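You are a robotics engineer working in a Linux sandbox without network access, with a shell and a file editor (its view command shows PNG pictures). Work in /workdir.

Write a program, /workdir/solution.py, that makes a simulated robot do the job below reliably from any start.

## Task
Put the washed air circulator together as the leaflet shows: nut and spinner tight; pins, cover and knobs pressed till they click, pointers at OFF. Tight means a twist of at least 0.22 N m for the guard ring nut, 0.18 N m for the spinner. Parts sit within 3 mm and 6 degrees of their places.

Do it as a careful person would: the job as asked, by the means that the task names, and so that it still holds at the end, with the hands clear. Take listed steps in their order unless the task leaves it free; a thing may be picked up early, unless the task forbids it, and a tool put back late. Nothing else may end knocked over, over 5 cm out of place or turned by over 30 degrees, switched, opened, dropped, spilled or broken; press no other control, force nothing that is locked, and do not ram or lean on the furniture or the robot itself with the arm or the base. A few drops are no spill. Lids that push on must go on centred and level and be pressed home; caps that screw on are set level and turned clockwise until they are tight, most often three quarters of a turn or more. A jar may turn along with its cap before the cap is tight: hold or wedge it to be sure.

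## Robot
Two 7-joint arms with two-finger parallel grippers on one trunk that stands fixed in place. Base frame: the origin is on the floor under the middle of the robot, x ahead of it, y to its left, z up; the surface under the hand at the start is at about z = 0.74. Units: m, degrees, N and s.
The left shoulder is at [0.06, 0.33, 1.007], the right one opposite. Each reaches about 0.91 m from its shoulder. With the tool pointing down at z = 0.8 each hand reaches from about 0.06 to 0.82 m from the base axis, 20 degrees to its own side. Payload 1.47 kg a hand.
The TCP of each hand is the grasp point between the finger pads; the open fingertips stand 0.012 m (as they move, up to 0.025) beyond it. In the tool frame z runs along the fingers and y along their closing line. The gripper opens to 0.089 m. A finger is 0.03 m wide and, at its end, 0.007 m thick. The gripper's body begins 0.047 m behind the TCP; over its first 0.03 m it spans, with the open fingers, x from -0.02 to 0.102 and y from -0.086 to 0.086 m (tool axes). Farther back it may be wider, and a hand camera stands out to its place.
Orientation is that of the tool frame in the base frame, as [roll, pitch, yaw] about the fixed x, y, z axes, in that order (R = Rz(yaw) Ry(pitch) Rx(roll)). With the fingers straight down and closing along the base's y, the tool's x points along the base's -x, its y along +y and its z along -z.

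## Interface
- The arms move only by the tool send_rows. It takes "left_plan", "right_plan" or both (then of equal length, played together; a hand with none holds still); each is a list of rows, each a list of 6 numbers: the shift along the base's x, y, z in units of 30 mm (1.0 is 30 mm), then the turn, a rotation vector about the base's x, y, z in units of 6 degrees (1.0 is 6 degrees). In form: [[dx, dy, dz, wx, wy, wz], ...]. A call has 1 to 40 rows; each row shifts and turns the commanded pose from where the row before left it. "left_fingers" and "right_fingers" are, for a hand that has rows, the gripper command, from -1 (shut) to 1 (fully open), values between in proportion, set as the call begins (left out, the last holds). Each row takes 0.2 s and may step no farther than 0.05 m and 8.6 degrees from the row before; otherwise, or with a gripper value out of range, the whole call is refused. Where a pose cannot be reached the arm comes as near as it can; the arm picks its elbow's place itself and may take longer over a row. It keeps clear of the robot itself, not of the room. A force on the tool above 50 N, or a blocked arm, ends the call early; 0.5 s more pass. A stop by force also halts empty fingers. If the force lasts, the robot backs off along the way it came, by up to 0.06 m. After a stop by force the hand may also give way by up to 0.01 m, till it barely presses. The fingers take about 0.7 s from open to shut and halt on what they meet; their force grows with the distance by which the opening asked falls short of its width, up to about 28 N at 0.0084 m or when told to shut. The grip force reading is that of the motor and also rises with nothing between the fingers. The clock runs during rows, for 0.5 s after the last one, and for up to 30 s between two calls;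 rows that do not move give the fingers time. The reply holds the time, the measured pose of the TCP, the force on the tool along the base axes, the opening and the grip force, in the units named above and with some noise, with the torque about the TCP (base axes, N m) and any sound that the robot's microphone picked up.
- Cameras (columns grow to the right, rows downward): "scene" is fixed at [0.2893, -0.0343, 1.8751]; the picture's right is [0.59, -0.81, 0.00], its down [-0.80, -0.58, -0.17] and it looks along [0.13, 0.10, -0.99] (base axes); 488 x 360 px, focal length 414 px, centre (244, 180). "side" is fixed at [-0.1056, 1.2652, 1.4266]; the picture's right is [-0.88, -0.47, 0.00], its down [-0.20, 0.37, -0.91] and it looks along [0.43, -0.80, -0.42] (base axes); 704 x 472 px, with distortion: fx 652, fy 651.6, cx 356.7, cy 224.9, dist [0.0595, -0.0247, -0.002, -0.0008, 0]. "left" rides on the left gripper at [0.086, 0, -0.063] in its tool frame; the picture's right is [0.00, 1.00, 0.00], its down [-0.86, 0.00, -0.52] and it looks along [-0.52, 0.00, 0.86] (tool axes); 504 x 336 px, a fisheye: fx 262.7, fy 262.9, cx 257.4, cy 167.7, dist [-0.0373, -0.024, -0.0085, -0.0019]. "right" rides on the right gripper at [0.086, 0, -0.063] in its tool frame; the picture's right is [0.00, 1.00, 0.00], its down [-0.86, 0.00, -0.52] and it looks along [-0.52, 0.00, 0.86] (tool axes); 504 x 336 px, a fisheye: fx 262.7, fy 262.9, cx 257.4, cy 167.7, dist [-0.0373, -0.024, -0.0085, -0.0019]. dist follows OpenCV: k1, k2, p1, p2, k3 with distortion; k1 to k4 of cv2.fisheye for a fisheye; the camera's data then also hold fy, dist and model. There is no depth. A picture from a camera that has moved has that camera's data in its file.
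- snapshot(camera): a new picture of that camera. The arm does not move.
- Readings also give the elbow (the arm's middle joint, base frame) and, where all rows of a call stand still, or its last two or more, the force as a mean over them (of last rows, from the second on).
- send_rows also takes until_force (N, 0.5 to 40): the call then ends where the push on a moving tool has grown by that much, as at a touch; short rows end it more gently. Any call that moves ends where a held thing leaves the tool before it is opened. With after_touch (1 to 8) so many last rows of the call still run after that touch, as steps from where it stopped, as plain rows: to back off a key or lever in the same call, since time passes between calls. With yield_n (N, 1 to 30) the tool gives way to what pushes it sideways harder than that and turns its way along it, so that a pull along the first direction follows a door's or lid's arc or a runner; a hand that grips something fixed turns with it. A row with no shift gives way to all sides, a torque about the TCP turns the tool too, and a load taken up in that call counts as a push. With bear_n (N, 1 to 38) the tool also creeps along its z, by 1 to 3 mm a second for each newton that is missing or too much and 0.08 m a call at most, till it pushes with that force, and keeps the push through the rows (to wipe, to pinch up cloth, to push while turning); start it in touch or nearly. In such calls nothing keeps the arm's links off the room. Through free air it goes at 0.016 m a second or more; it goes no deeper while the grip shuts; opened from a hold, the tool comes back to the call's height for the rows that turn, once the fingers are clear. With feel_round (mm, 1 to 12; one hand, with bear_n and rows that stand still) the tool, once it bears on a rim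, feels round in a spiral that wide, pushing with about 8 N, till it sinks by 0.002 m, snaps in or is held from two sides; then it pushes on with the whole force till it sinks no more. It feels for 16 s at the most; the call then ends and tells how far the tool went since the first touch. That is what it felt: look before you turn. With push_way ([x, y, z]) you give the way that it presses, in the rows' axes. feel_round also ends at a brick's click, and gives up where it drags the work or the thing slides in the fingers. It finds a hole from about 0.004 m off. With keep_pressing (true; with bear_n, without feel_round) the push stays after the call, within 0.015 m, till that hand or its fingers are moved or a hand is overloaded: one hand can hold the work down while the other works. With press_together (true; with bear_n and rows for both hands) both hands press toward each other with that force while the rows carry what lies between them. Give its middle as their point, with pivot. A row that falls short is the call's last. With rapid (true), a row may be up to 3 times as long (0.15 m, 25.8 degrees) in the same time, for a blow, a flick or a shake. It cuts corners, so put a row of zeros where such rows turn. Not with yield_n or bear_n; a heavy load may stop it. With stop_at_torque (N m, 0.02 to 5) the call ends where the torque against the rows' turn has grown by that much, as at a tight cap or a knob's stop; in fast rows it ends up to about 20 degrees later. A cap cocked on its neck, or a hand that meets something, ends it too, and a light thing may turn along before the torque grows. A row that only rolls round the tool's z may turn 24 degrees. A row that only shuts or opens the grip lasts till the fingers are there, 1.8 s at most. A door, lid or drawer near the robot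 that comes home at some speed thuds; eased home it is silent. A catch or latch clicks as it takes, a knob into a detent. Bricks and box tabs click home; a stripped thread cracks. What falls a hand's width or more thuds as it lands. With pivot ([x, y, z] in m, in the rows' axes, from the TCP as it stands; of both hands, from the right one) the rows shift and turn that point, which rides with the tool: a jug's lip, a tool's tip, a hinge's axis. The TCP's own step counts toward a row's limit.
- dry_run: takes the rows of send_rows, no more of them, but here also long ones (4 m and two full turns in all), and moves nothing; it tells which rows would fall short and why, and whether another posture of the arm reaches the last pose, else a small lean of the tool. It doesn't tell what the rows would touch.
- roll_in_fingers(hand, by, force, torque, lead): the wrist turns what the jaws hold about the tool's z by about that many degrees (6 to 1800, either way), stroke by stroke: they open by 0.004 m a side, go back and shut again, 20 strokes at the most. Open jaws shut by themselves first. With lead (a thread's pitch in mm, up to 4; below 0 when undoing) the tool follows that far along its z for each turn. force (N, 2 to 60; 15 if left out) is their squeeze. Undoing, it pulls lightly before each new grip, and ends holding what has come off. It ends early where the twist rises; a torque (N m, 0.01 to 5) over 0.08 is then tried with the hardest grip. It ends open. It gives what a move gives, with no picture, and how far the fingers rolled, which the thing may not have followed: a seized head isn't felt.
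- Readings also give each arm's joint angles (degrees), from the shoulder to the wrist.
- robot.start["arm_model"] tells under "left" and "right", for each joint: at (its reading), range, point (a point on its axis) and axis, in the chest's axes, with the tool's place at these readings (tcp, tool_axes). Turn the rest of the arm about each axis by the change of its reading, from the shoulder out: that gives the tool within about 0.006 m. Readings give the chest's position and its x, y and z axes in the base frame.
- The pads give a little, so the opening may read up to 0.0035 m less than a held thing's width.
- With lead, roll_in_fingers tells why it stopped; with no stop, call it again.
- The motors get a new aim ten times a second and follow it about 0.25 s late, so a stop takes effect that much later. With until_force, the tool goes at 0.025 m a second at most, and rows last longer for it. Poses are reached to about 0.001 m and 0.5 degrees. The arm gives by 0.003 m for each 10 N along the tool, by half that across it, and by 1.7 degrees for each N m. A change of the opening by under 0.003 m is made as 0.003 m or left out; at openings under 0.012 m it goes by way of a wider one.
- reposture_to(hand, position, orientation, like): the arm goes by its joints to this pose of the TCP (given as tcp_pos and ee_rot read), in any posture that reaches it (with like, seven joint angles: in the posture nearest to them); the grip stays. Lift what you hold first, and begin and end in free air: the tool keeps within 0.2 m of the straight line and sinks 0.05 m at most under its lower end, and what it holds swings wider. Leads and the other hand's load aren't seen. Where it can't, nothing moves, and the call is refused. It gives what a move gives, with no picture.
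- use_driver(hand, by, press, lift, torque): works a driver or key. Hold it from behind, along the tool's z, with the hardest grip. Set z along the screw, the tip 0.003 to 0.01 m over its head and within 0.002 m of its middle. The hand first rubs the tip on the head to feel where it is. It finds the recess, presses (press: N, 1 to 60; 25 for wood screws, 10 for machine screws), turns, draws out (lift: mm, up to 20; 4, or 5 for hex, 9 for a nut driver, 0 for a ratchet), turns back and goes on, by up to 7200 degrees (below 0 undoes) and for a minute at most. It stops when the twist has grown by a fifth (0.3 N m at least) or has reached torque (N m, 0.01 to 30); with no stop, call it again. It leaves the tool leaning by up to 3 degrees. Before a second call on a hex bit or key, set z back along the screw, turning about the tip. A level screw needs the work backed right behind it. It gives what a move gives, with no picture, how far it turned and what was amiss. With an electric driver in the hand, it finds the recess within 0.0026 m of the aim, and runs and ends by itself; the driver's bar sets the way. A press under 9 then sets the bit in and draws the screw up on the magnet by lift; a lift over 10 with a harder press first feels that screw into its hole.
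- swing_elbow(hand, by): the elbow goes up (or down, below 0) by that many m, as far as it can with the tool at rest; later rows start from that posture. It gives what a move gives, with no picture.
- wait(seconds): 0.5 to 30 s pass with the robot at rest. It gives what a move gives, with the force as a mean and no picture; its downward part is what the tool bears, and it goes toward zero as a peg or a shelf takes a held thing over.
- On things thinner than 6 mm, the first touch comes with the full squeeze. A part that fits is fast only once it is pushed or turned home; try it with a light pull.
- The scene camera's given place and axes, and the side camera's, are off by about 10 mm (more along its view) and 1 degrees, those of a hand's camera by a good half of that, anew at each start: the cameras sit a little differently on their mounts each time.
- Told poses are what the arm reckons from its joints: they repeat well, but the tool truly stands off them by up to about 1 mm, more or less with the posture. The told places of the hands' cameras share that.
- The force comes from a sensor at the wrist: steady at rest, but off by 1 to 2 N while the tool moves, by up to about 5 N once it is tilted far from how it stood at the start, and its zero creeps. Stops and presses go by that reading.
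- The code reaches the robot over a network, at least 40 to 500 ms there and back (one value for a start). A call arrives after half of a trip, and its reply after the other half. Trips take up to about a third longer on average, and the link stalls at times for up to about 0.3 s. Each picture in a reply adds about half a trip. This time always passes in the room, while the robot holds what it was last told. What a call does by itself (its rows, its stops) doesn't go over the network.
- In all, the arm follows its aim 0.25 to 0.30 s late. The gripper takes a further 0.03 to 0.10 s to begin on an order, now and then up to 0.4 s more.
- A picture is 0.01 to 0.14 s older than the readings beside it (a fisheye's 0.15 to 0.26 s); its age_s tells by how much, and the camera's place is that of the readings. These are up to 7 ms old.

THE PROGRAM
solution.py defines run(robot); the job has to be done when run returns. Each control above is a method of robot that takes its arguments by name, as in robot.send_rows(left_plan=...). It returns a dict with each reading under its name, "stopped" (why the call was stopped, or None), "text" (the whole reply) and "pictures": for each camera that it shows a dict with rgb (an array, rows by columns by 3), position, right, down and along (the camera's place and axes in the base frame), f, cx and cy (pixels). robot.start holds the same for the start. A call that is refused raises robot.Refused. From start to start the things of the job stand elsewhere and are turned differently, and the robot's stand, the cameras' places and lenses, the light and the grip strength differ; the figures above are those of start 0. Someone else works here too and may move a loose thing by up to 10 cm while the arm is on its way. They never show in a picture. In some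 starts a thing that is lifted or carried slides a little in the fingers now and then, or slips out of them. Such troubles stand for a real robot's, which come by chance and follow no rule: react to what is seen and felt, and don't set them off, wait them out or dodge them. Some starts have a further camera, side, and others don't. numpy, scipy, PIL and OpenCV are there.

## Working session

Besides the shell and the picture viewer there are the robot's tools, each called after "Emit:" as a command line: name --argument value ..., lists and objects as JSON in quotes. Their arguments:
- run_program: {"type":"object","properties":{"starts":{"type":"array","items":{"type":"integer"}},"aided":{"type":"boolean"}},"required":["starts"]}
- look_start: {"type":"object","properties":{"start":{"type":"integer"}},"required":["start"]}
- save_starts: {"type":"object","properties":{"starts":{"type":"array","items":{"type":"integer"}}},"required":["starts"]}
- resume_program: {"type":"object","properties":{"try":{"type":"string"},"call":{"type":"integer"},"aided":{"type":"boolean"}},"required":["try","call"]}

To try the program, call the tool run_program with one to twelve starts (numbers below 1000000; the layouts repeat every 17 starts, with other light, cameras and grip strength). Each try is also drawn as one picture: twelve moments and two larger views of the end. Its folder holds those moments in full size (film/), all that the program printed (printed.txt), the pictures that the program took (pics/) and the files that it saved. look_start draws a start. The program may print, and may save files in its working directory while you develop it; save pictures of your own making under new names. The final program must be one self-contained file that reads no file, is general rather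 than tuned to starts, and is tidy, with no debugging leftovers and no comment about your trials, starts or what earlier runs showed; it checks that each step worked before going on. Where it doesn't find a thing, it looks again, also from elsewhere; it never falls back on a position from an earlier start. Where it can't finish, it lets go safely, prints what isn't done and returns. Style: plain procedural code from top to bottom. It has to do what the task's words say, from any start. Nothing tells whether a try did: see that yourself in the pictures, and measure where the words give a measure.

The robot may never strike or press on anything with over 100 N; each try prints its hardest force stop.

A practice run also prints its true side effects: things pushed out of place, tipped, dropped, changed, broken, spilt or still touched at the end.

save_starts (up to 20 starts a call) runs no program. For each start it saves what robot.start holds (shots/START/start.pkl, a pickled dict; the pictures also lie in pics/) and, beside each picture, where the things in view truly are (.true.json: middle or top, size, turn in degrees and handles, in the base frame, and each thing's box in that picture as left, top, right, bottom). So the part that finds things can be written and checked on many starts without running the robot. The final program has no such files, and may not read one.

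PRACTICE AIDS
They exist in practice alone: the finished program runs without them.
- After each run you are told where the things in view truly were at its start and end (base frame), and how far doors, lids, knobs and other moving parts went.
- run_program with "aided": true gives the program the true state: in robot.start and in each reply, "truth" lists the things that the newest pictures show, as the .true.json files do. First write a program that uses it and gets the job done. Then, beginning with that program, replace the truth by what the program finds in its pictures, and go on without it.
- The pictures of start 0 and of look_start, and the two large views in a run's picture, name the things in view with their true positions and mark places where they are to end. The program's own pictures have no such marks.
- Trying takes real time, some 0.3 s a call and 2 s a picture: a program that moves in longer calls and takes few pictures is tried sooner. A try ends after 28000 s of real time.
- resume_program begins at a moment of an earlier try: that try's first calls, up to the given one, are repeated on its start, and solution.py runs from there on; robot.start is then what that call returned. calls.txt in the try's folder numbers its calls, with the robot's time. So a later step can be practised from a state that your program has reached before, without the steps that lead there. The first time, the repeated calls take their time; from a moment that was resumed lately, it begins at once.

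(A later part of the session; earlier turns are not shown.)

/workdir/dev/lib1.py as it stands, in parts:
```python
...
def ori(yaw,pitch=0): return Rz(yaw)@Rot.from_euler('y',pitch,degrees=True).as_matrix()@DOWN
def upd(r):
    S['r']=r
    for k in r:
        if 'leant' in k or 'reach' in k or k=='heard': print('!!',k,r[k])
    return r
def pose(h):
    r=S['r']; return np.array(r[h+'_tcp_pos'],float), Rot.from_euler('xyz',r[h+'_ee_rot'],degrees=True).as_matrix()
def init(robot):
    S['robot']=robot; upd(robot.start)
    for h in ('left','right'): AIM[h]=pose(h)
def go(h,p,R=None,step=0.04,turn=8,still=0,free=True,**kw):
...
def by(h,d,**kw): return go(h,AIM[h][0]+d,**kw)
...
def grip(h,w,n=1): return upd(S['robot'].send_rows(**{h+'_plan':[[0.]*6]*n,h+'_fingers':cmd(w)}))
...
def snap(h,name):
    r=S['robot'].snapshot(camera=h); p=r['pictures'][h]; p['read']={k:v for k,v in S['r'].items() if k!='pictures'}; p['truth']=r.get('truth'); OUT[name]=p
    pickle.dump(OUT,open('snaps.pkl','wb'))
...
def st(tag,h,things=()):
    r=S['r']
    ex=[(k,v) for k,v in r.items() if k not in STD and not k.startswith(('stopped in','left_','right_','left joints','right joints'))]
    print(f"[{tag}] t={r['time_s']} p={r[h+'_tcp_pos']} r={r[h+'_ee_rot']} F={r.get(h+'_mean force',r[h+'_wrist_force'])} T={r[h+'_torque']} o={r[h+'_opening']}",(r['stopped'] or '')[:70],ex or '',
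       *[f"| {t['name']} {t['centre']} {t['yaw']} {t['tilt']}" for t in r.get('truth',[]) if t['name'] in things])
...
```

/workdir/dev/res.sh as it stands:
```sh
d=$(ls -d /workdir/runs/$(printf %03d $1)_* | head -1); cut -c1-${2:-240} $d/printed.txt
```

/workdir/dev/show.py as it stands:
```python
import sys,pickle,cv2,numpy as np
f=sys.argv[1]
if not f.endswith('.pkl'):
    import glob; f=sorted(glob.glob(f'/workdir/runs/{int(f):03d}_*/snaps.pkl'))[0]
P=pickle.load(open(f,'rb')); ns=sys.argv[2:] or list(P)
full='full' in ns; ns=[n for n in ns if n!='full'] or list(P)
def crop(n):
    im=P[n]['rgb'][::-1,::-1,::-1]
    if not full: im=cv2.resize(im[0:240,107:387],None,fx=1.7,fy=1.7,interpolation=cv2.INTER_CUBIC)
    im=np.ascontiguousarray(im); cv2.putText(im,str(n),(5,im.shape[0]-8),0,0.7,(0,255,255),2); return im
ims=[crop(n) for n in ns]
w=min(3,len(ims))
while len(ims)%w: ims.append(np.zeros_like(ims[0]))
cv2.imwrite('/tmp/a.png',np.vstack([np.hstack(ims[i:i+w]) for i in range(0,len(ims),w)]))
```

View /tmp/a.png

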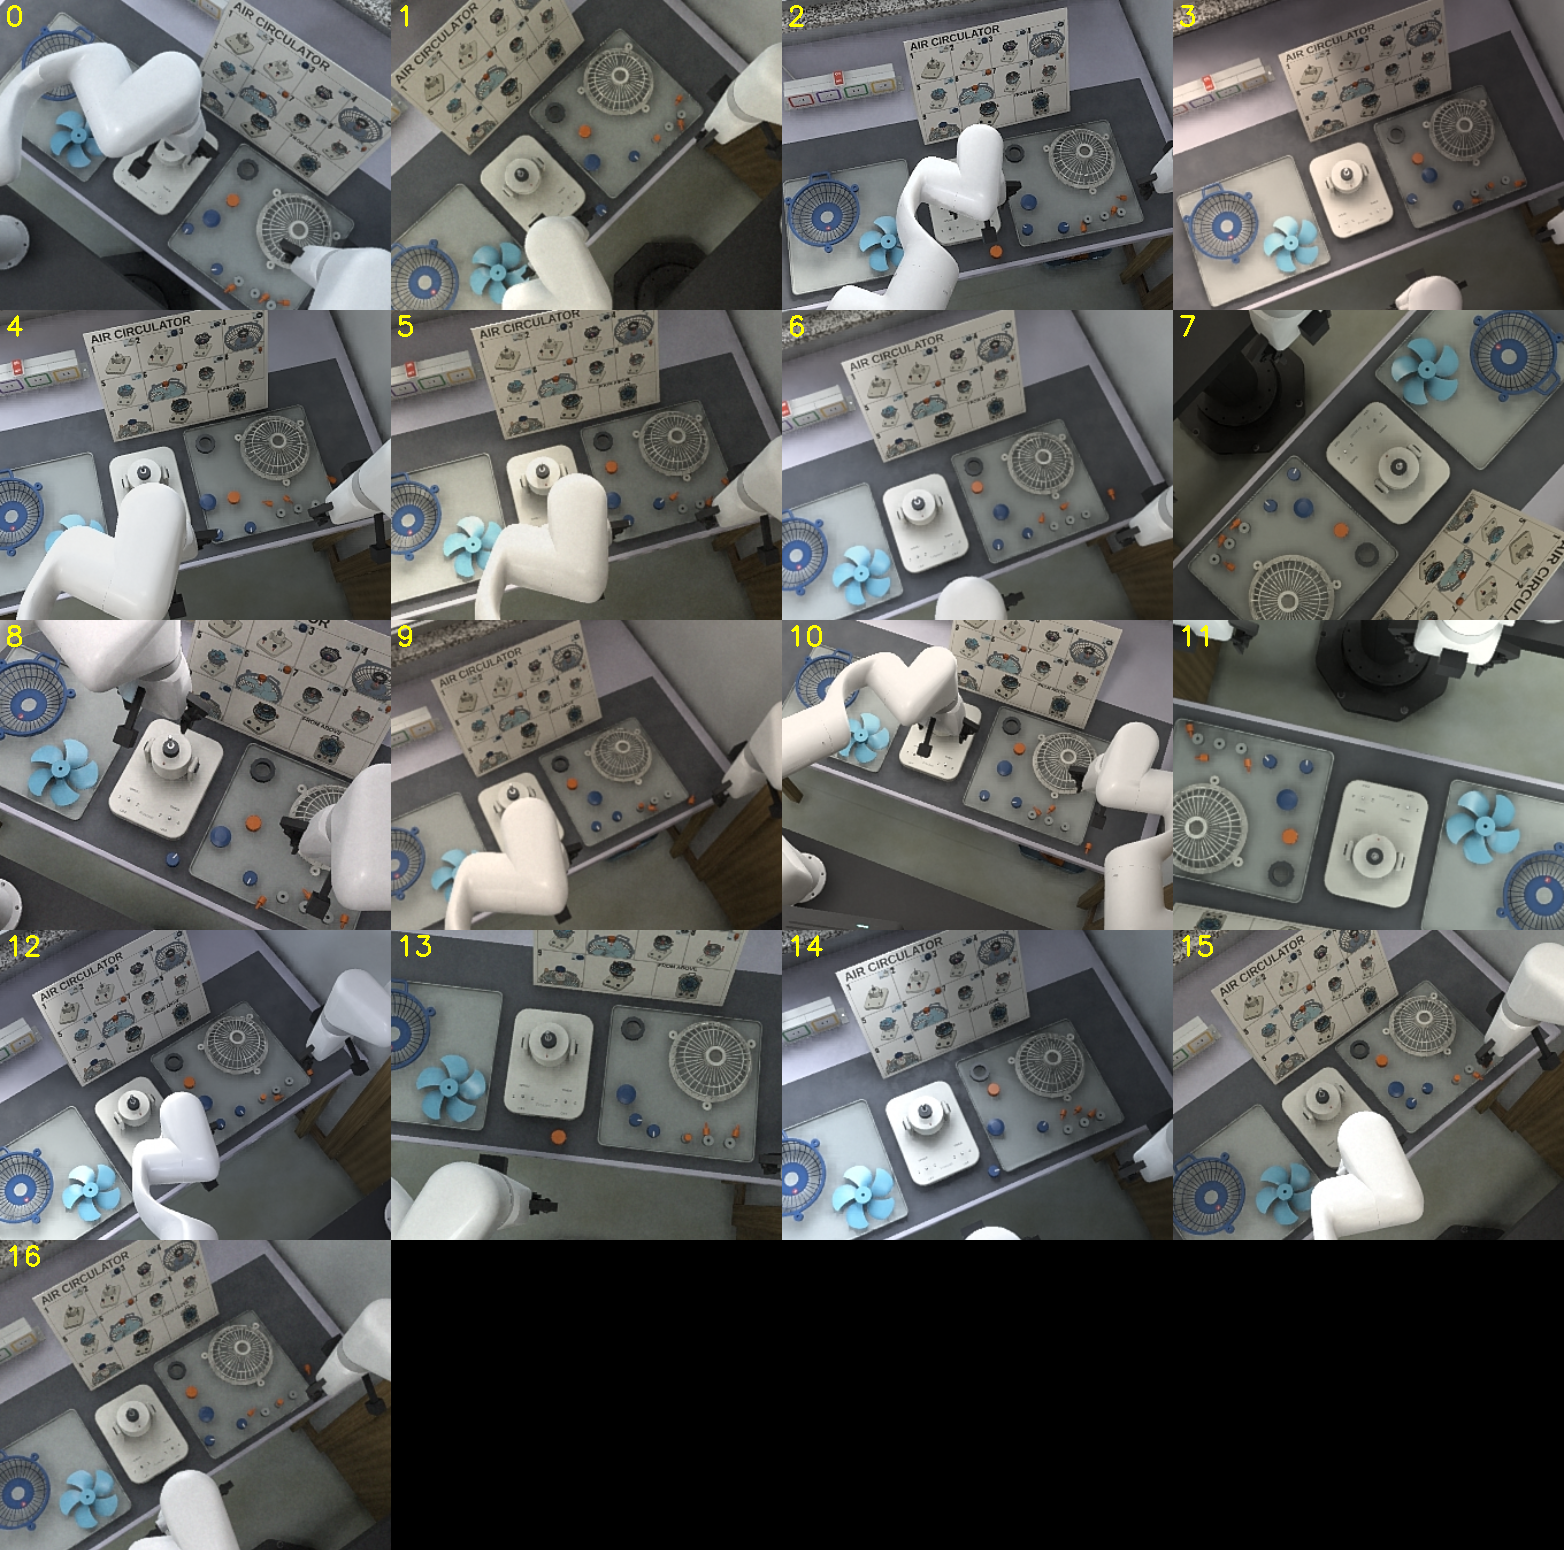

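View /workdir/start0/pics/000_side.png

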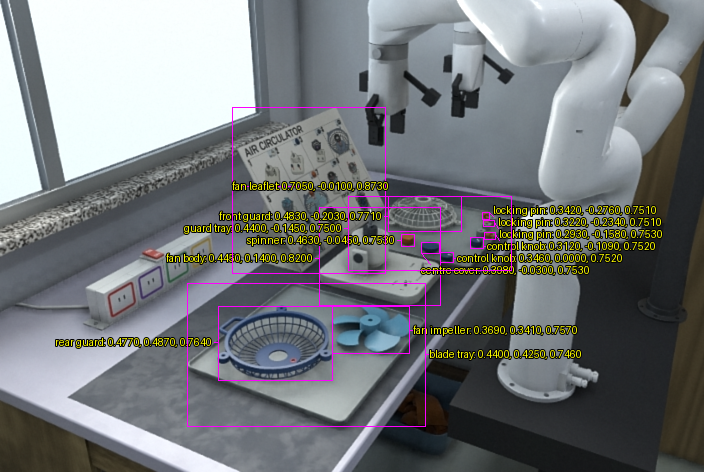

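```bash
cd /workdir; cat > dev/lay.py <<'E'
import json,glob,numpy as np,pickle
L={}
for i in range(17):
    T={}
    for f in glob.glob(f'/workdir/shots/{i}/pics/*.true.json'):
        t=json.load(open(f))['things']
        for n in set(q['name'] for q in t):
            qs=[q for q in t if q['name']==n]
            if len(qs)>len(T.get(n,[])): T[n]=qs
    L[i]=T
if __name__=='__main__':
  for i,T in L.items():
    b=np.array(T['fan body'][0]['centre'][:2])+[.025,0]
    s=pickle.load(open(f'/workdir/shots/{i}/start.pkl','rb'))
    f=lambda n:' '.join('(%d,%d'%tuple(np.round((np.array(q['centre'][:2])-b)*1000))+(f" y{q['yaw']:.0f} t{q['tilt']}" if n in('locking pin',) else f" y{q['yaw']:.0f}" if n in ('control knob','rear guard','front guard') else '')+')' for q in T.get(n,[]))
    print(i,b,T['fan body'][0]['yaw'],'L',s['left_tcp_pos'],'R',s['right_tcp_pos'])
    print('   rear',f('rear guard'),'imp',f('fan impeller'),'front',f('front guard'),'nut',f('guard ring nut'),'spin',f('spinner'),'cov',f('centre cover'),'tray',f('guard tray'),f('blade tray'),f('fan leaflet'))
    print('   knob',f('control knob'),'pins',f('locking pin'))
E
python dev/lay.py; tail -5 runs/013_start0/calls.txt | cut -c1-250; cat solution.py | sed -n '/^def run/,$p'
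```

```text
0 [0.47 0.14] -90.0 L [0.4507, 0.1064, 1.0566] R [0.4033, -0.2269, 1.0421]
   rear (7,347 y-90) imp (-101,201) front (13,-343 y-90) nut (75,-170) spin (-7,-185) cov (-72,-170) tray (-30,-285) (-30,285) (235,-150)
   knob (-124,-140 y-90) (-158,-249 y-136) pins (-177,-298 y59 t103) (-148,-374 y-13 t91) (-128,-416 y-55 t91)
1 [0.62 0.09] -90.0 L [0.4448, 0.126, 1.0114] R [0.3976, -0.2364, 1.0663]
   rear (-8,346 y-90) imp (-115,200) front (13,-343 y-90) nut (75,-170) spin (-13,-190) cov (-82,-148) tray (-30,-285) (-45,284) 
   knob (-182,-83 y-78) (-143,-235 y-90) pins (-150,-305 y-90 t0) (-169,-377 y-30 t91) (-119,-417 y-71 t91)
2 [0.62 0.09] -90.0 L [0.4554, 0.0827, 1.0459] R [0.4232, -0.3251, 1.0114]
   rear (7,347 y-90) imp (-101,201) front (13,-343 y-90) nut (75,-170) spin (-183,-57) cov (-72,-170) tray (-30,-285) (-30,285) 
   knob (-143,-148 y134) (-158,-239 y11) pins (-164,-289 y177 t91) (-142,-378 y-33 t91) (-109,-410 y-107 t91)
3 [0.717 0.145] -90.0 L [0.3748, 0.1139, 1.1081] R [0.4013, -0.2303, 1.0481]
   rear (10,342 y-90) imp (-98,196) front (12,-343 y-90) nut (75,-170) spin (-10,-199) cov (-65,-211) tray (-31,-285)  
   knob (-106,-143 y-59) (-168,-251 y-122) pins (-173,-304 y75 t91) (-151,-350 y-90 t0) (-171,-430 y92 t91)
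4 [0.62 0.09] -90.0 L [0.3832, 0.0808, 1.1099] R [0.3884, -0.2515, 1.0597]
   rear (7,347 y-90) imp (-101,201) front (13,-343 y-90) nut (75,-170) spin (-84,-203) cov (-80,-137) tray (-30,-285)  
   knob (-165,-140 y57) (-167,-222 y-99) pins (-116,-281 y-34 t91) (-122,-335 y-47 t91) (-94,-456 y-103 t116)
5 [0.67 0.14] -90.0 L [0.4496, 0.1119, 1.0345] R [0.4303, -0.1712, 1.0295]
   rear (7,347 y-90) imp (-101,201) front (13,-343 y-90) nut (75,-170) spin (0,-170) cov (-84,-147) tray (-30,-285)  
   knob (-143,-170 y-90) (-122,-255 y25) pins (-112,-299 y116 t91) (-147,-378 y130 t91) (-116,-433 y15 t91)
6 [0.66  0.153] -91.0 L [0.369, 0.1302, 1.1044] R [0.399, -0.2335, 1.0485]
   rear (17,334 y-90) imp (-91,188) front (9,-343 y-91) nut (73,-171) spin (14,-158) cov (-70,-192) tray (-33,-285)  
   knob (-146,-153 y-108) (-146,-234 y-91) pins (-121,-286 y144 t91) (-113,-355 y105 t91) (-129,-484 y-6 t91)
7 [0.613 0.091] -90.0 L [0.3751, 0.1133, 1.0977] R [0.3895, -0.2502, 1.0671]
   rear (14,346 y-90) imp (-94,200) front (11,-343 y-90) nut (74,-170) spin (-1,-170) cov (-90,-189) tray (-32,-284)  
   knob (-154,-152 y-163) (-144,-234 y-90) pins (-171,-314 y81 t91) (-169,-359 y106 t91) (-123,-385 y9 t91)
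8 [0.47 0.14] -90.0 L [0.4407, 0.1405, 1.0482] R [0.3453, -0.1839, 1.0141]
   rear (7,347 y-90) imp (-101,201) front (13,-343 y-90) nut (75,-170) spin (-39,-198) cov (-92,-150) tray (-30,-285) (-30,285) (235,-150)
   knob (-173,-84 y74) (-143,-235 y-90) pins (-179,-271 y-2 t105) (-124,-346 y-115 t91) (-144,-426 y6 t91)
9 [0.72 0.09] -90.0 L [0.4432, 0.1333, 1.0427] R [0.4313, -0.3334, 1.0013]
   rear (7,347 y-90) imp (-101,201) front (13,-343 y-90) nut (75,-170) spin (0,-170) cov (-68,-206) tray (-30,-285)  
   knob (-143,-170 y-90) (-143,-235 y-90) pins (-150,-305 y-90 t0) (-168,-337 y42 t91) (-192,-451 y-139 t91)
10 [0.57 0.14] -90.0 L [0.4544, 0.0877, 1.0212] R [0.4335, -0.2879, 1.026]
   rear (7,347 y-90) imp (-101,201) front (13,-343 y-90) nut (75,-170) spin (16,-213) cov (-52,-194) tray (-30,-285) (-30,285) (235,-150)
   knob (-143,-170 y-90) (-131,-256 y-148) pins (-133,-313 y-125 t91) (-119,-346 y-22 t91) (-183,-468 y-3 t91)
11 [0.67 0.09] -90.0 L [0.3723, 0.1217, 1.1026] R [0.4056, -0.2218, 1.075]
   rear (7,347 y-90) imp (-101,201) front (13,-343 y-90) nut (75,-170) spin (0,-170) cov (-70,-192) tray (-30,-285)  
   knob (-143,-170 y-90) (-137,-244 y-36) pins (-119,-285 y-159 t91) (-115,-380 y100 t91) (-162,-416 y-152 t91)
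12 [0.67 0.09] -90.0 L [0.4539, 0.0904, 1.0105] R [0.4725, -0.3049, 1.0182]
   rear (7,347 y-90) imp (-101,201) front (13,-343 y-90) nut (75,-170) spin (0,-170) cov (-72,-170) tray (-30,-285) (-30,285) 
   knob (-143,-170 y-90) (-143,-235 y-90) pins (-150,-305 y-90 t0) (-170,-345 y77 t91) (-154,-464 y165 t91)
13 [0.67 0.14] -90.0 L [0.3576, 0.16, 1.0927] R [0.4579, -0.2894, 1.0378]
   rear (7,347 y-90) imp (-101,201) front (13,-343 y-90) nut (75,-170) spin (-179,-39) cov (-72,-170) tray (-30,-285)  
   knob (-124,-195 y-4) (-143,-235 y-90) pins (-150,-305 y-90 t0) (-125,-345 y-174 t91) (-122,-409 y165 t91)
14 [0.72 0.09] -90.0 L [0.3764, 0.1077, 1.0766] R [0.4108, -0.213, 1.0857]
   rear (7,347 y-90) imp (-101,201) front (13,-343 y-90) nut (75,-170) spin (16,-182) cov (-75,-147) tray (-30,-285)  
   knob (-171,-98 y-15) (-119,-253 y35) pins (-112,-312 y-41 t91) (-116,-349 y-62 t91) (-135,-383 y112 t91)
15 [0.67 0.09] -90.0 L [0.4404, 0.141, 1.008] R [0.4716, -0.2305, 1.0121]
   rear (7,347 y-90) imp (-101,201) front (13,-343 y-90) nut (75,-170) spin (12,-193) cov (-72,-170) tray (-30,-285) (-30,285) 
   knob (-124,-176 y6) (-120,-234 y149) pins (-150,-305 y-90 t0) (-179,-356 y-3 t105) (-169,-400 y76 t91)
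16 [0.711 0.145] -91.0 L [0.4321, 0.1651, 1.0616] R [0.4986, -0.2321, 1.0088]
   rear (16,342 y-90) imp (-92,196) front (9,-343 y-91) nut (73,-171) spin (-2,-170) cov (-74,-169) tray (-33,-285)  
   knob (-138,-137 y-28) (-146,-233 y-91) pins (-133,-276 y104 t91) (-154,-348 y-91 t0) (-118,-475 y-23 t91)
127 344.4 s send_rows
128 347.3 s send_rows
129 350.2 s send_rows
130 352.0 s send_rows
131 352.3 s snapshot
def run(robot):
    init(robot); h='right'; K=('fan impeller',)
    grip(h,0.062); AIM[h]=pose(h); by(h,[0,0,0.1]); go(h,[0.45,-0.2,1.0],ori(-90))
    h='left'; R=ori(90)
    go(h,[0.366,0.341,0.9],R); grip(h,0.05); go(h,[0.366,0.341,0.81]); 
    c=truth(K[0],h)[0]['centre']; go(h,[c[0]-0.003,c[1],0.77-0.009+0.024],step=0.003,until_force=3); st('at',h,K)
    grip(h,0); st('grip',h,K); snap(h,'grip'); z=pose(h)[0][2]-0.744
    by(h,[0,0,0.19]); go(h,[0.47,0.139,0.91+z],still=2); st('over',h,K); snap(h,'over')
    go(h,[0.47,0.139,0.86+z],step=0.002,until_force=3); st('touch',h,K); snap(h,'touch')
    for i in range(2): bear(h,6,10,yield_n=1); st('bear',h,K)
    spin(h,-30,turn=4,stop_at_torque=0.1); st('turn',h,K)
    grip(h,0.05); st('open',h,K); by(h,[0,0,0.05]); snap(h,'up'); st('up',h,K)
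    go(h,[0.42,0.42,1.0],ori(90))
    h='right'; K=('spinner','fan impeller')
    go(h,[0.463,-0.045,0.9],ori(-20)); grip(h,0.042); go(h,[0.463,-0.045,0.80])
    c=truth(K[0],h)[0]['centre']; go(h,[c[0],c[1],0.773],step=0.005,until_force=4); st('at',h,K)
    grip(h,0); st('grip',h,K); snap(h,'grip2'); z=pose(h)[0][2]-0.744
    by(h,[0,0,0.18]); go(h,[0.47,0.139,0.95],ori(0)); go(h,[0.47,0.139,0.908+z],step=0.01,still=2); st('over',h,K); snap(h,'over2')
    go(h,[0.47,0.139,0.885+z],step=0.002,until_force=3); st('touch',h,K); snap(h,'touch2')
    for i in range(5):
        r=upd(robot.send_rows(right_plan=[[0,0,0,0,0,-1.]]*10,bear_n=4,stop_at_torque=0.15)); AIM[h]=pose(h); st('turn',h,K)
    grip(h,0.04); st('open',h,K); snap(h,'open')
```

```bash
cd /workdir; cat dev/lib1.py > solution.py; cat >> solution.py <<'E'
def run(robot):
    init(robot); h='right'; K=('spinner','fan impeller')
    st('start',h,K)
    def roll(a,step=20,**kw):
        n=int(np.ceil(abs(a)/step))
        r=upd(robot.send_rows(right_plan=[[0,0,0,0,0,a/n/6]]*n,**kw)); return r
    z=pose(h)[0][2]
    for s in range(9):
        AIM[h]=pose(h)
        yaw=-300 if s==0 else yaw
        roll(-yaw,24); AIM[h]=pose(h); go(h,[0.47,0.139,z],ori(0)); grip(h,0); st('grip',h,K)
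        yaw=0
        for k in range(4):
            n=6
            r=upd(robot.send_rows(right_plan=[[0,0,-0.0012*12.5/360/0.03,0,0,-12.5/6]]*n,stop_at_torque=0.12)); st('turn',h,K)
            yaw-=75
            if r['stopped']: break
        z=pose(h)[0][2]
        if r['stopped']:
            for k in range(8):
                r=upd(robot.send_rows(right_plan=[[0,0,0,0,0,-1/6]]+[[0.]*6]*2)); st('more',h,K)
                if abs(r['right_torque'][2])>0.45: break
            grip(h,0.04); st('open',h,K); snap(h,'open'); break
        grip(h,0.04)
    AIM[h]=pose(h); by(h,[0,0,0.05]); snap(h,'up'); st('up',h,K)
E
```

```text
(no output)
```

Emit:
resume_program --try "013_start0" --call 130 --aided true

```text
start 0: the program ran to its end; ended at 477 s after 64 calls; force stops 0; side effects: none; picture: runs/014_start0/film.png
truly, at the start (base frame, m): fan body middle [0.445, 0.14, 0.82], turned -90.0 degrees; rear guard middle [0.477, 0.487, 0.764], turned -90.0 degrees; fan impeller middle [0.369, 0.341, 0.757], turned -90.0 degrees; front guard middle [0.483, -0.203, 0.771], turned -90.0 degrees; guard ring nut middle [0.545, -0.03, 0.751], turned -90.0 degrees; spinner middle [0.463, -0.045, 0.753], turned -95.0 degrees; centre cover middle [0.398, -0.03, 0.753], turned -90.0 degrees; locking pin middle [0.293, -0.158, 0.753], turned 59.0 degrees; locking pin middle [0.322, -0.234, 0.751], turned -13.0 degrees; locking pin middle [0.342, -0.276, 0.751], turned -55.0 degrees; control knob middle [0.346, 0.0, 0.752], turned -90.0 degrees; control knob middle [0.312, -0.109, 0.752], turned -136.0 degrees; guard tray middle [0.44, -0.145, 0.75], turned -90.0 degrees; fan leaflet middle [0.705, -0.01, 0.873], turned -90.0 degrees; blade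 tray middle [0.44, 0.425, 0.746], turned -90.0 degrees
truly, at the end (base frame, m): fan body middle [0.446, 0.138, 0.82], turned -91.0 degrees; rear guard middle [0.475, 0.138, 0.86], turned -92.0 degrees; fan impeller middle [0.474, 0.137, 0.877], turned -121.0 degrees; front guard middle [0.483, -0.203, 0.771], turned -90.0 degrees; guard ring nut middle [0.471, 0.138, 0.85], turned -75.0 degrees; spinner middle [0.471, 0.138, 0.899], turned -83.0 degrees; centre cover middle [0.398, -0.03, 0.753], turned -90.0 degrees; locking pin middle [0.293, -0.158, 0.753], turned 59.0 degrees; locking pin middle [0.323, -0.232, 0.751], turned 70.0 degrees; locking pin middle [0.344, -0.275, 0.751], turned 29.0 degrees; control knob middle [0.346, 0.0, 0.752], turned -90.0 degrees; control knob middle [0.312, -0.109, 0.752], turned -136.0 degrees; blade tray middle [0.44, 0.425, 0.746], turned -90.0 degrees; fan leaflet middle [0.705, -0.01, 0.873], turned -90.0 degrees; guard tray middle [0.44, -0.145, 0.75], turned -90.0 degrees
, 0.1382, 0.9191] r=[-179.6, -0.1, 179.8] F=[-1.27, -2.21, 1.21] T=[-0.07, -0.04, 0.01] o=0.0289   | fan impeller [0.474, 0.137, 0.877] -120.0 0 | spinner [0.471, 0.138, 0.899] -16.0 0
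[turn] t=460.8 p=[0.47, 0.1393, 0.9189] r=[-179.8, 0.1, 119.1] F=[-1.0, -0.1, 0.7] T=[-0.03, -0.06, -0.17] o=0.0289 stopped in row 6 (right hand): the torque grew by the amount asked; th  | fan impeller [0.474, 0.137, 0.877] -120.0 0 | spinner [0.471, 0.138, 0.899] -76.0 0
[more] t=462.3 p=[0.47, 0.1393, 0.9189] r=[-179.8, 0.1, 118.4] F=[-0.02, -0.03, 0.76] T=[-0.24, 0.3, 0.19] o=0.0289   | fan impeller [0.474, 0.137, 0.877] -120.0 0 | spinner [0.471, 0.138, 0.899] -76.0 0
[more] t=463.8 p=[0.47, 0.1393, 0.9189] r=[-179.8, 0.1, 117.7] F=[-0.1, -0.07, 0.72] T=[-0.1, 0.15, 0.19] o=0.0289   | fan impeller [0.474, 0.137, 0.877] -120.0 0 | spinner [0.471, 0.138, 0.899] -77.0 0
[more] t=465.4 p=[0.47, 0.1393, 0.9189] r=[-179.8, 0.1, 116.5] F=[0.13, -0.16, 0.77] T=[-0.23, 0.26, 0.27] o=0.0289   | fan impeller [0.474, 0.137, 0.877] -120.0 0 | spinner [0.471, 0.138, 0.899] -78.0 0
[more] t=466.9 p=[0.47, 0.1393, 0.9188] r=[-179.8, 0.1, 115.7] F=[0.19, -0.16, 0.75] T=[-0.21, 0.23, 0.29] o=0.0289   | fan impeller [0.474, 0.137, 0.877] -120.0 0 | spinner [0.471, 0.138, 0.899] -79.0 0
[more] t=468.5 p=[0.4701, 0.1393, 0.9188] r=[-179.8, 0.0, 114.6] F=[0.32, -0.21, 0.59] T=[-0.17, 0.28, 0.32] o=0.0289   | fan impeller [0.474, 0.137, 0.877] -120.0 0 | spinner [0.471, 0.138, 0.899] -80.0 0
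[more] t=470.0 p=[0.4701, 0.1393, 0.9188] r=[-179.8, 0.0, 113.8] F=[0.02, -0.35, 0.81] T=[-0.16, 0.24, 0.36] o=0.0289   | fan impeller [0.474, 0.137, 0.877] -120.0 0 | spinner [0.471, 0.138, 0.899] -81.0 0
[more] t=471.5 p=[0.4701, 0.1393, 0.9188] r=[-179.8, 0.0, 112.8] F=[0.25, -0.46, 0.72] T=[0.2, -0.3, 0.3] o=0.0289   | fan impeller [0.474, 0.137, 0.877] -120.0 0 | spinner [0.471, 0.138, 0.899] -82.0 0
[more] t=473.0 p=[0.4701, 0.1394, 0.9188] r=[-179.8, 0.0, 111.7] F=[0.05, -0.18, 0.82] T=[0.08, -0.29, 0.42] o=0.0289   | fan impeller [0.474, 0.137, 0.877] -121.0 0 | spinner [0.471, 0.138, 0.899] -83.0 0
[open] t=474.3 p=[0.4702, 0.1394, 0.9189] r=[-179.8, 0.0, 111.2] F=[-0.1, -0.08, 0.5] T=[-0.01, 0.0, 0.03] o=0.0404   | fan impeller [0.474, 0.137, 0.877] -121.0 0 | spinner [0.471, 0.138, 0.899] -83.0 0
[up] t=476.1 p=[0.4699, 0.1396, 0.9684] r=[-179.8, 0.0, 111.2] F=[0.0, 0.1, -0.4] T=[-0.01, 0.01, 0.02] o=0.0404   | fan impeller [0.474, 0.137, 0.877] -121.0 0 | spinner [0.471, 0.138, 0.899] -83.0 0
```

```bash
cd /workdir; dev/res.sh 14 210 2>/dev/null || sh dev/res.sh 14 210; cat runs/014_start0/calls.txt | tail -3; ls runs/014_start0
```

```text
[start] t=352.0 p=[0.4702, 0.1387, 0.9246] r=[-179.9, 0.0, -119.8] F=[-0.34, 0.0, 0.22] T=[-0.01, -0.07, 0.01] o=0.0404   | fan impeller [0.473, 0.137, 0.877] -120.0 0 | spinner [0.47, 0.139, 0.905] -15.0 0
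[grip] t=357.9 p=[0.4701, 0.1386, 0.9249] r=[-180.0, 0.4, 179.7] F=[-0.5, -1.18, 0.7] T=[-0.03, -0.02, 0.02] o=0.0289   | fan impeller [0.473, 0.137, 0.877] -120.0 0 | spinner [0.47, 0.139, 0.905] -15.0 0
[turn] t=360.0 p=[0.4703, 0.1387, 0.9246] r=[-180.0, 0.2, 104.6] F=[0.7, -1.6, 0.6] T=[-0.01, 0.01, 0.01] o=0.0289   | fan impeller [0.473, 0.137, 0.877] -120.0 0 | spinner [0.47, 0.139, 0.905] -90.0 0
[turn] t=362.1 p=[0.4704, 0.1387, 0.9244] r=[179.9, 0.2, 29.6] F=[0.7, -2.3, 0.4] T=[0.03, -0.02, 0.0] o=0.0289   | fan impeller [0.473, 0.137, 0.877] -120.0 0 | spinner [0.47, 0.139, 0.905] -165.0 0
[turn] t=364.2 p=[0.4703, 0.1386, 0.9241] r=[179.9, 0.2, -45.6] F=[1.7, -1.9, 0.7] T=[-0.01, -0.05, 0.03] o=0.0289   | fan impeller [0.473, 0.137, 0.877] -120.0 0 | spinner [0.47, 0.139, 0.905] 120.0 0
[turn] t=366.3 p=[0.4702, 0.1386, 0.9238] r=[179.9, 0.1, -120.7] F=[1.7, -2.3, 0.6] T=[0.02, -0.03, 0.04] o=0.0289   | fan impeller [0.473, 0.137, 0.877] -120.0 0 | spinner [0.47, 0.139, 0.904] 45.0 0
[grip] t=373.5 p=[0.4703, 0.1388, 0.9231] r=[-179.8, 0.2, 179.6] F=[-0.39, -0.52, 0.74] T=[-0.03, -0.03, 0.02] o=0.0289   | fan impeller [0.473, 0.137, 0.877] -120.0 0 | spinner [0.47, 0.139, 0.904] 45.0 0
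[turn] t=375.6 p=[0.4703, 0.1386, 0.9228] r=[-179.8, 0.2, 104.9] F=[-0.1, -0.3, 0.4] T=[-0.01, 0.02, 0.03] o=0.0289   | fan impeller [0.473, 0.137, 0.877] -120.0 0 | spinner [0.47, 0.139, 0.904] -30.0 0
[turn] t=377.7 p=[0.4701, 0.1386, 0.9226] r=[-179.8, 0.3, 29.7] F=[-0.1, 0.1, 0.5] T=[0.0, -0.04, 0.05] o=0.0289   | fan impeller [0.473, 0.137, 0.877] -120.0 0 | spinner [0.47, 0.139, 0.904] -105.0 0
[turn] t=380.6 p=[0.4702, 0.1387, 0.9224] r=[-179.7, 0.3, -45.1] F=[-2.0, -1.3, -0.9] T=[0.0, -0.03, -0.01] o=0.0289   | fan impeller [0.473, 0.137, 0.877] -120.0 0 | spinner [0.47, 0.139, 0.904] 180.0 0
[turn] t=382.7 p=[0.4703, 0.1388, 0.9222] r=[-179.7, 0.3, -120.2] F=[0.1, 0.2, -2.5] T=[0.01, -0.01, 0.01] o=0.0289   | fan impeller [0.473, 0.137, 0.877] -120.0 0 | spinner [0.47, 0.139, 0.903] 105.0 0
[grip] t=390.9 p=[0.4703, 0.1387, 0.9222] r=[180.0, -0.1, 179.9] F=[-0.25, -0.15, 0.7] T=[0.0, -0.03, 0.01] o=0.0289   | fan impeller [0.473, 0.137, 0.877] -120.0 0 | spinner [0.47, 0.139, 0.903] 105.0 0
[turn] t=393.0 p=[0.4702, 0.1387, 0.9219] r=[-180.0, -0.1, 104.9] F=[0.0, -0.2, 0.5] T=[-0.01, -0.02, 0.0] o=0.0289   | fan impeller [0.473, 0.137, 0.877] -120.0 0 | spinner [0.47, 0.139, 0.903] 30.0 0
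[turn] t=395.1 p=[0.4702, 0.1387, 0.9216] r=[180.0, 0.0, 29.6] F=[0.2, -0.1, 0.4] T=[0.02, 0.03, 0.02] o=0.0289   | fan impeller [0.473, 0.137, 0.877] -120.0 0 | spinner [0.47, 0.139, 0.903] -45.0 0
[turn] t=398.0 p=[0.4702, 0.1389, 0.9215] r=[179.9, 0.0, -45.1] F=[0.2, 0.6, -1.3] T=[0.03, -0.07, -0.02] o=0.0289   | fan impeller [0.473, 0.137, 0.877] -120.0 0 | spinner [0.47, 0.139, 0.903] -120.0 0
[turn] t=400.2 p=[0.4703, 0.1388, 0.9212] r=[179.9, 0.0, -120.4] F=[-0.2, -0.5, -3.2] T=[0.04, -0.03, 0.04] o=0.0289   | fan impeller [0.473, 0.137, 0.877] -120.0 0 | spinner [0.47, 0.139, 0.902] 165.0 0
[grip] t=408.6 p=[0.4708, 0.1389, 0.9212] r=[-179.6, -0.1, 179.7] F=[-0.4, -1.3, 0.88] T=[-0.03, 0.0, 0.01] o=0.0289   | fan impeller [0.473, 0.138, 0.877] -120.0 0 | spinner [0.47, 0.139, 0.902] 165.0 0
[turn] t=410.7 p=[0.4707, 0.1385, 0.9209] r=[-179.7, 0.0, 104.5] F=[0.7, -2.7, 0.3] T=[-0.04, 0.0, 0.04] o=0.0289   | fan impeller [0.473, 0.138, 0.877] -120.0 0 | spinner [0.47, 0.139, 0.902] 89.0 0
[turn] t=413.6 p=[0.4704, 0.1386, 0.9207] r=[-179.6, 0.2, 30.2] F=[-1.3, -2.2, -0.6] T=[0.02, 0.0, 0.0] o=0.0289   | fan impeller [0.473, 0.138, 0.877] -120.0 0 | spinner [0.47, 0.139, 0.902] 15.0 0
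[turn] t=415.7 p=[0.4701, 0.1387, 0.9204] r=[-179.6, 0.1, -45.2] F=[-0.4, -1.7, -2.5] T=[0.16, -0.06, 0.01] o=0.0289   | fan impeller [0.473, 0.137, 0.877] -120.0 0 | spinner [0.471, 0.138, 0.902] -61.0 0
[turn] t=417.8 p=[0.4704, 0.1389, 0.9202] r=[-179.8, 0.0, -120.3] F=[1.1, -1.6, -5.2] T=[0.05, -0.07, 0.03] o=0.0289   | fan impeller [0.473, 0.137, 0.877] -120.0 0 | spinner [0.471, 0.138, 0.901] -135.0 0
[grip] t=426.6 p=[0.4691, 0.139, 0.9205] r=[179.9, -0.2, 179.9] F=[-0.44, -1.09, 0.91] T=[-0.03, -0.03, 0.04] o=0.0289   | fan impeller [0.473, 0.138, 0.877] -120.0 0 | spinner [0.471, 0.139, 0.901] -135.0 0
[turn] t=428.7 p=[0.47, 0.1401, 0.9202] r=[179.9, -0.2, 104.7] F=[3.1, 2.8, 0.8] T=[-0.01, 0.03, 0.05] o=0.0289   | fan impeller [0.473, 0.138, 0.877] -120.0 0 | spinner [0.471, 0.139, 0.901] 149.0 0
[turn] t=430.8 p=[0.472, 0.1386, 0.92] r=[-179.9, -0.3, 29.4] F=[5.7, 1.7, 0.4] T=[0.02, 0.06, 0.03] o=0.0289   | fan impeller [0.474, 0.137, 0.877] -120.0 0 | spinner [0.471, 0.138, 0.901] 74.0 0
[turn] t=433.0 p=[0.4715, 0.1372, 0.9198] r=[-179.9, -0.3, -45.7] F=[1.6, -3.1, 0.3] T=[0.21, -0.25, 0.04] o=0.0289   | fan impeller [0.474, 0.137, 0.877] -120.0 0 | spinner [0.471, 0.138, 0.901] -1.0 0
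[turn] t=435.1 p=[0.4699, 0.1368, 0.9194] r=[-179.8, -0.3, -120.7] F=[-0.7, -3.1, 0.5] T=[-0.21, -0.22, 0.05] o=0.0289   | fan impeller [0.473, 0.137, 0.877] -120.0 0 | spinner [0.471, 0.138, 0.9] -76.0 0
[grip] t=442.5 p=[0.4704, 0.1379, 0.9206] r=[-179.9, 0.0, -180.0] F=[-0.71, -2.64, 1.36] T=[-0.04, 0.01, 0.01] o=0.0289   | fan impeller [0.474, 0.137, 0.877] -120.0 0 | spinner [0.471, 0.138, 0.9] -76.0 0
[turn] t=444.6 p=[0.4704, 0.1379, 0.9203] r=[179.8, 0.1, 104.7] F=[-0.1, -2.9, 1.2] T=[0.0, -0.19, 0.03] o=0.0289   | fan impeller [0.474, 0.137, 0.877] -120.0 0 | spinner [0.471, 0.138, 0.9] -151.0 0
[turn] t=447.1 p=[0.4707, 0.1381, 0.92] r=[179.7, 0.1, 30.0] F=[1.8, -3.4, 0.6] T=[0.02, 0.0, 0.05] o=0.0289   | fan impeller [0.474, 0.137, 0.877] -120.0 0 | spinner [0.471, 0.138, 0.9] 135.0 0
[turn] t=449.1 p=[0.4707, 0.138, 0.9197] r=[179.8, -0.3, -45.5] F=[0.3, -3.7, 0.6] T=[0.1, -0.1, 0.04] o=0.0289   | fan impeller [0.474, 0.137, 0.877] -120.0 0 | spinner [0.471, 0.138, 0.899] 59.0 0
[turn] t=451.2 p=[0.4707, 0.1381, 0.9195] r=[-179.8, -0.4, -120.1] F=[2.1, -3.3, 0.7] T=[0.08, 0.04, 0.02] o=0.0289   | fan impeller [0.474, 0.137, 0.877] -120.0 0 | spinner [0.471, 0.138, 0.899] -16.0 0
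[grip] t=458.6 p=[0.4693, 0.1382, 0.9191] r=[-179.6, -0.1, 179.8] F=[-1.27, -2.21, 1.21] T=[-0.07, -0.04, 0.01] o=0.0289   | fan impeller [0.474, 0.137, 0.877] -120.0 0 | spinner [0.471, 0.138, 0.899] -16.0 0
[turn] t=460.8 p=[0.47, 0.1393, 0.9189] r=[-179.8, 0.1, 119.1] F=[-1.0, -0.1, 0.7] T=[-0.03, -0.06, -0.17] o=0.0289 stopped in row 6 (right hand): the torque grew by the amount asked; th  | fan impeller [0.474,
[more] t=462.3 p=[0.47, 0.1393, 0.9189] r=[-179.8, 0.1, 118.4] F=[-0.02, -0.03, 0.76] T=[-0.24, 0.3, 0.19] o=0.0289   | fan impeller [0.474, 0.137, 0.877] -120.0 0 | spinner [0.471, 0.138, 0.899] -76.0 0
[more] t=463.8 p=[0.47, 0.1393, 0.9189] r=[-179.8, 0.1, 117.7] F=[-0.1, -0.07, 0.72] T=[-0.1, 0.15, 0.19] o=0.0289   | fan impeller [0.474, 0.137, 0.877] -120.0 0 | spinner [0.471, 0.138, 0.899] -77.0 0
[more] t=465.4 p=[0.47, 0.1393, 0.9189] r=[-179.8, 0.1, 116.5] F=[0.13, -0.16, 0.77] T=[-0.23, 0.26, 0.27] o=0.0289   | fan impeller [0.474, 0.137, 0.877] -120.0 0 | spinner [0.471, 0.138, 0.899] -78.0 0
[more] t=466.9 p=[0.47, 0.1393, 0.9188] r=[-179.8, 0.1, 115.7] F=[0.19, -0.16, 0.75] T=[-0.21, 0.23, 0.29] o=0.0289   | fan impeller [0.474, 0.137, 0.877] -120.0 0 | spinner [0.471, 0.138, 0.899] -79.0 0
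[more] t=468.5 p=[0.4701, 0.1393, 0.9188] r=[-179.8, 0.0, 114.6] F=[0.32, -0.21, 0.59] T=[-0.17, 0.28, 0.32] o=0.0289   | fan impeller [0.474, 0.137, 0.877] -120.0 0 | spinner [0.471, 0.138, 0.899] -80.0 0
[more] t=470.0 p=[0.4701, 0.1393, 0.9188] r=[-179.8, 0.0, 113.8] F=[0.02, -0.35, 0.81] T=[-0.16, 0.24, 0.36] o=0.0289   | fan impeller [0.474, 0.137, 0.877] -120.0 0 | spinner [0.471, 0.138, 0.899] -81.0 0
[more] t=471.5 p=[0.4701, 0.1393, 0.9188] r=[-179.8, 0.0, 112.8] F=[0.25, -0.46, 0.72] T=[0.2, -0.3, 0.3] o=0.0289   | fan impeller [0.474, 0.137, 0.877] -120.0 0 | spinner [0.471, 0.138, 0.899] -82.0 0
[more] t=473.0 p=[0.4701, 0.1394, 0.9188] r=[-179.8, 0.0, 111.7] F=[0.05, -0.18, 0.82] T=[0.08, -0.29, 0.42] o=0.0289   | fan impeller [0.474, 0.137, 0.877] -121.0 0 | spinner [0.471, 0.138, 0.899] -83.0 0
[open] t=474.3 p=[0.4702, 0.1394, 0.9189] r=[-179.8, 0.0, 111.2] F=[-0.1, -0.08, 0.5] T=[-0.01, 0.0, 0.03] o=0.0404   | fan impeller [0.474, 0.137, 0.877] -121.0 0 | spinner [0.471, 0.138, 0.899] -83.0 0
[up] t=476.1 p=[0.4699, 0.1396, 0.9684] r=[-179.8, 0.0, 111.2] F=[0.0, 0.1, -0.4] T=[-0.01, 0.01, 0.02] o=0.0404   | fan impeller [0.474, 0.137, 0.877] -121.0 0 | spinner [0.471, 0.138, 0.899] -83.0 0
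192 474.6 s snapshot
193 476.1 s send_rows
194 476.5 s snapshot
calls.txt
film
film.png
pics
printed.txt
snaps.pkl
solution.py
```

```bash
cd /workdir; python - <<'E'
import pickle,cv2,numpy as np
C=pickle.load(open('runs/005_start0/close.pkl','rb'))
ims=[cv2.resize(C[n]['rgb'][::-1,::-1,::-1][0:280,90:410],None,fx=2.4,fy=2.4,interpolation=cv2.INTER_CUBIC) for n in ('fronttop','front1','pins1','pins2')]
cv2.imwrite('/tmp/a.png',np.vstack([np.hstack(ims[:2]),np.hstack(ims[2:])]))
E
python dev/show.py 14 full; cp /tmp/a.png /tmp/b.png; python - <<'E'
import pickle,cv2,numpy as np
C=pickle.load(open('/workdir/runs/005_start0/close.pkl','rb'))
ims=[cv2.resize(C[n]['rgb'][::-1,::-1,::-1][0:280,90:410],None,fx=2.4,fy=2.4,interpolation=cv2.INTER_CUBIC) for n in ('fronttop','front1','pins1','pins2')]
cv2.imwrite('/tmp/a.png',np.vstack([np.hstack(ims[:2]),np.hstack(ims[2:])]))
E
```

```text
(no output)
```

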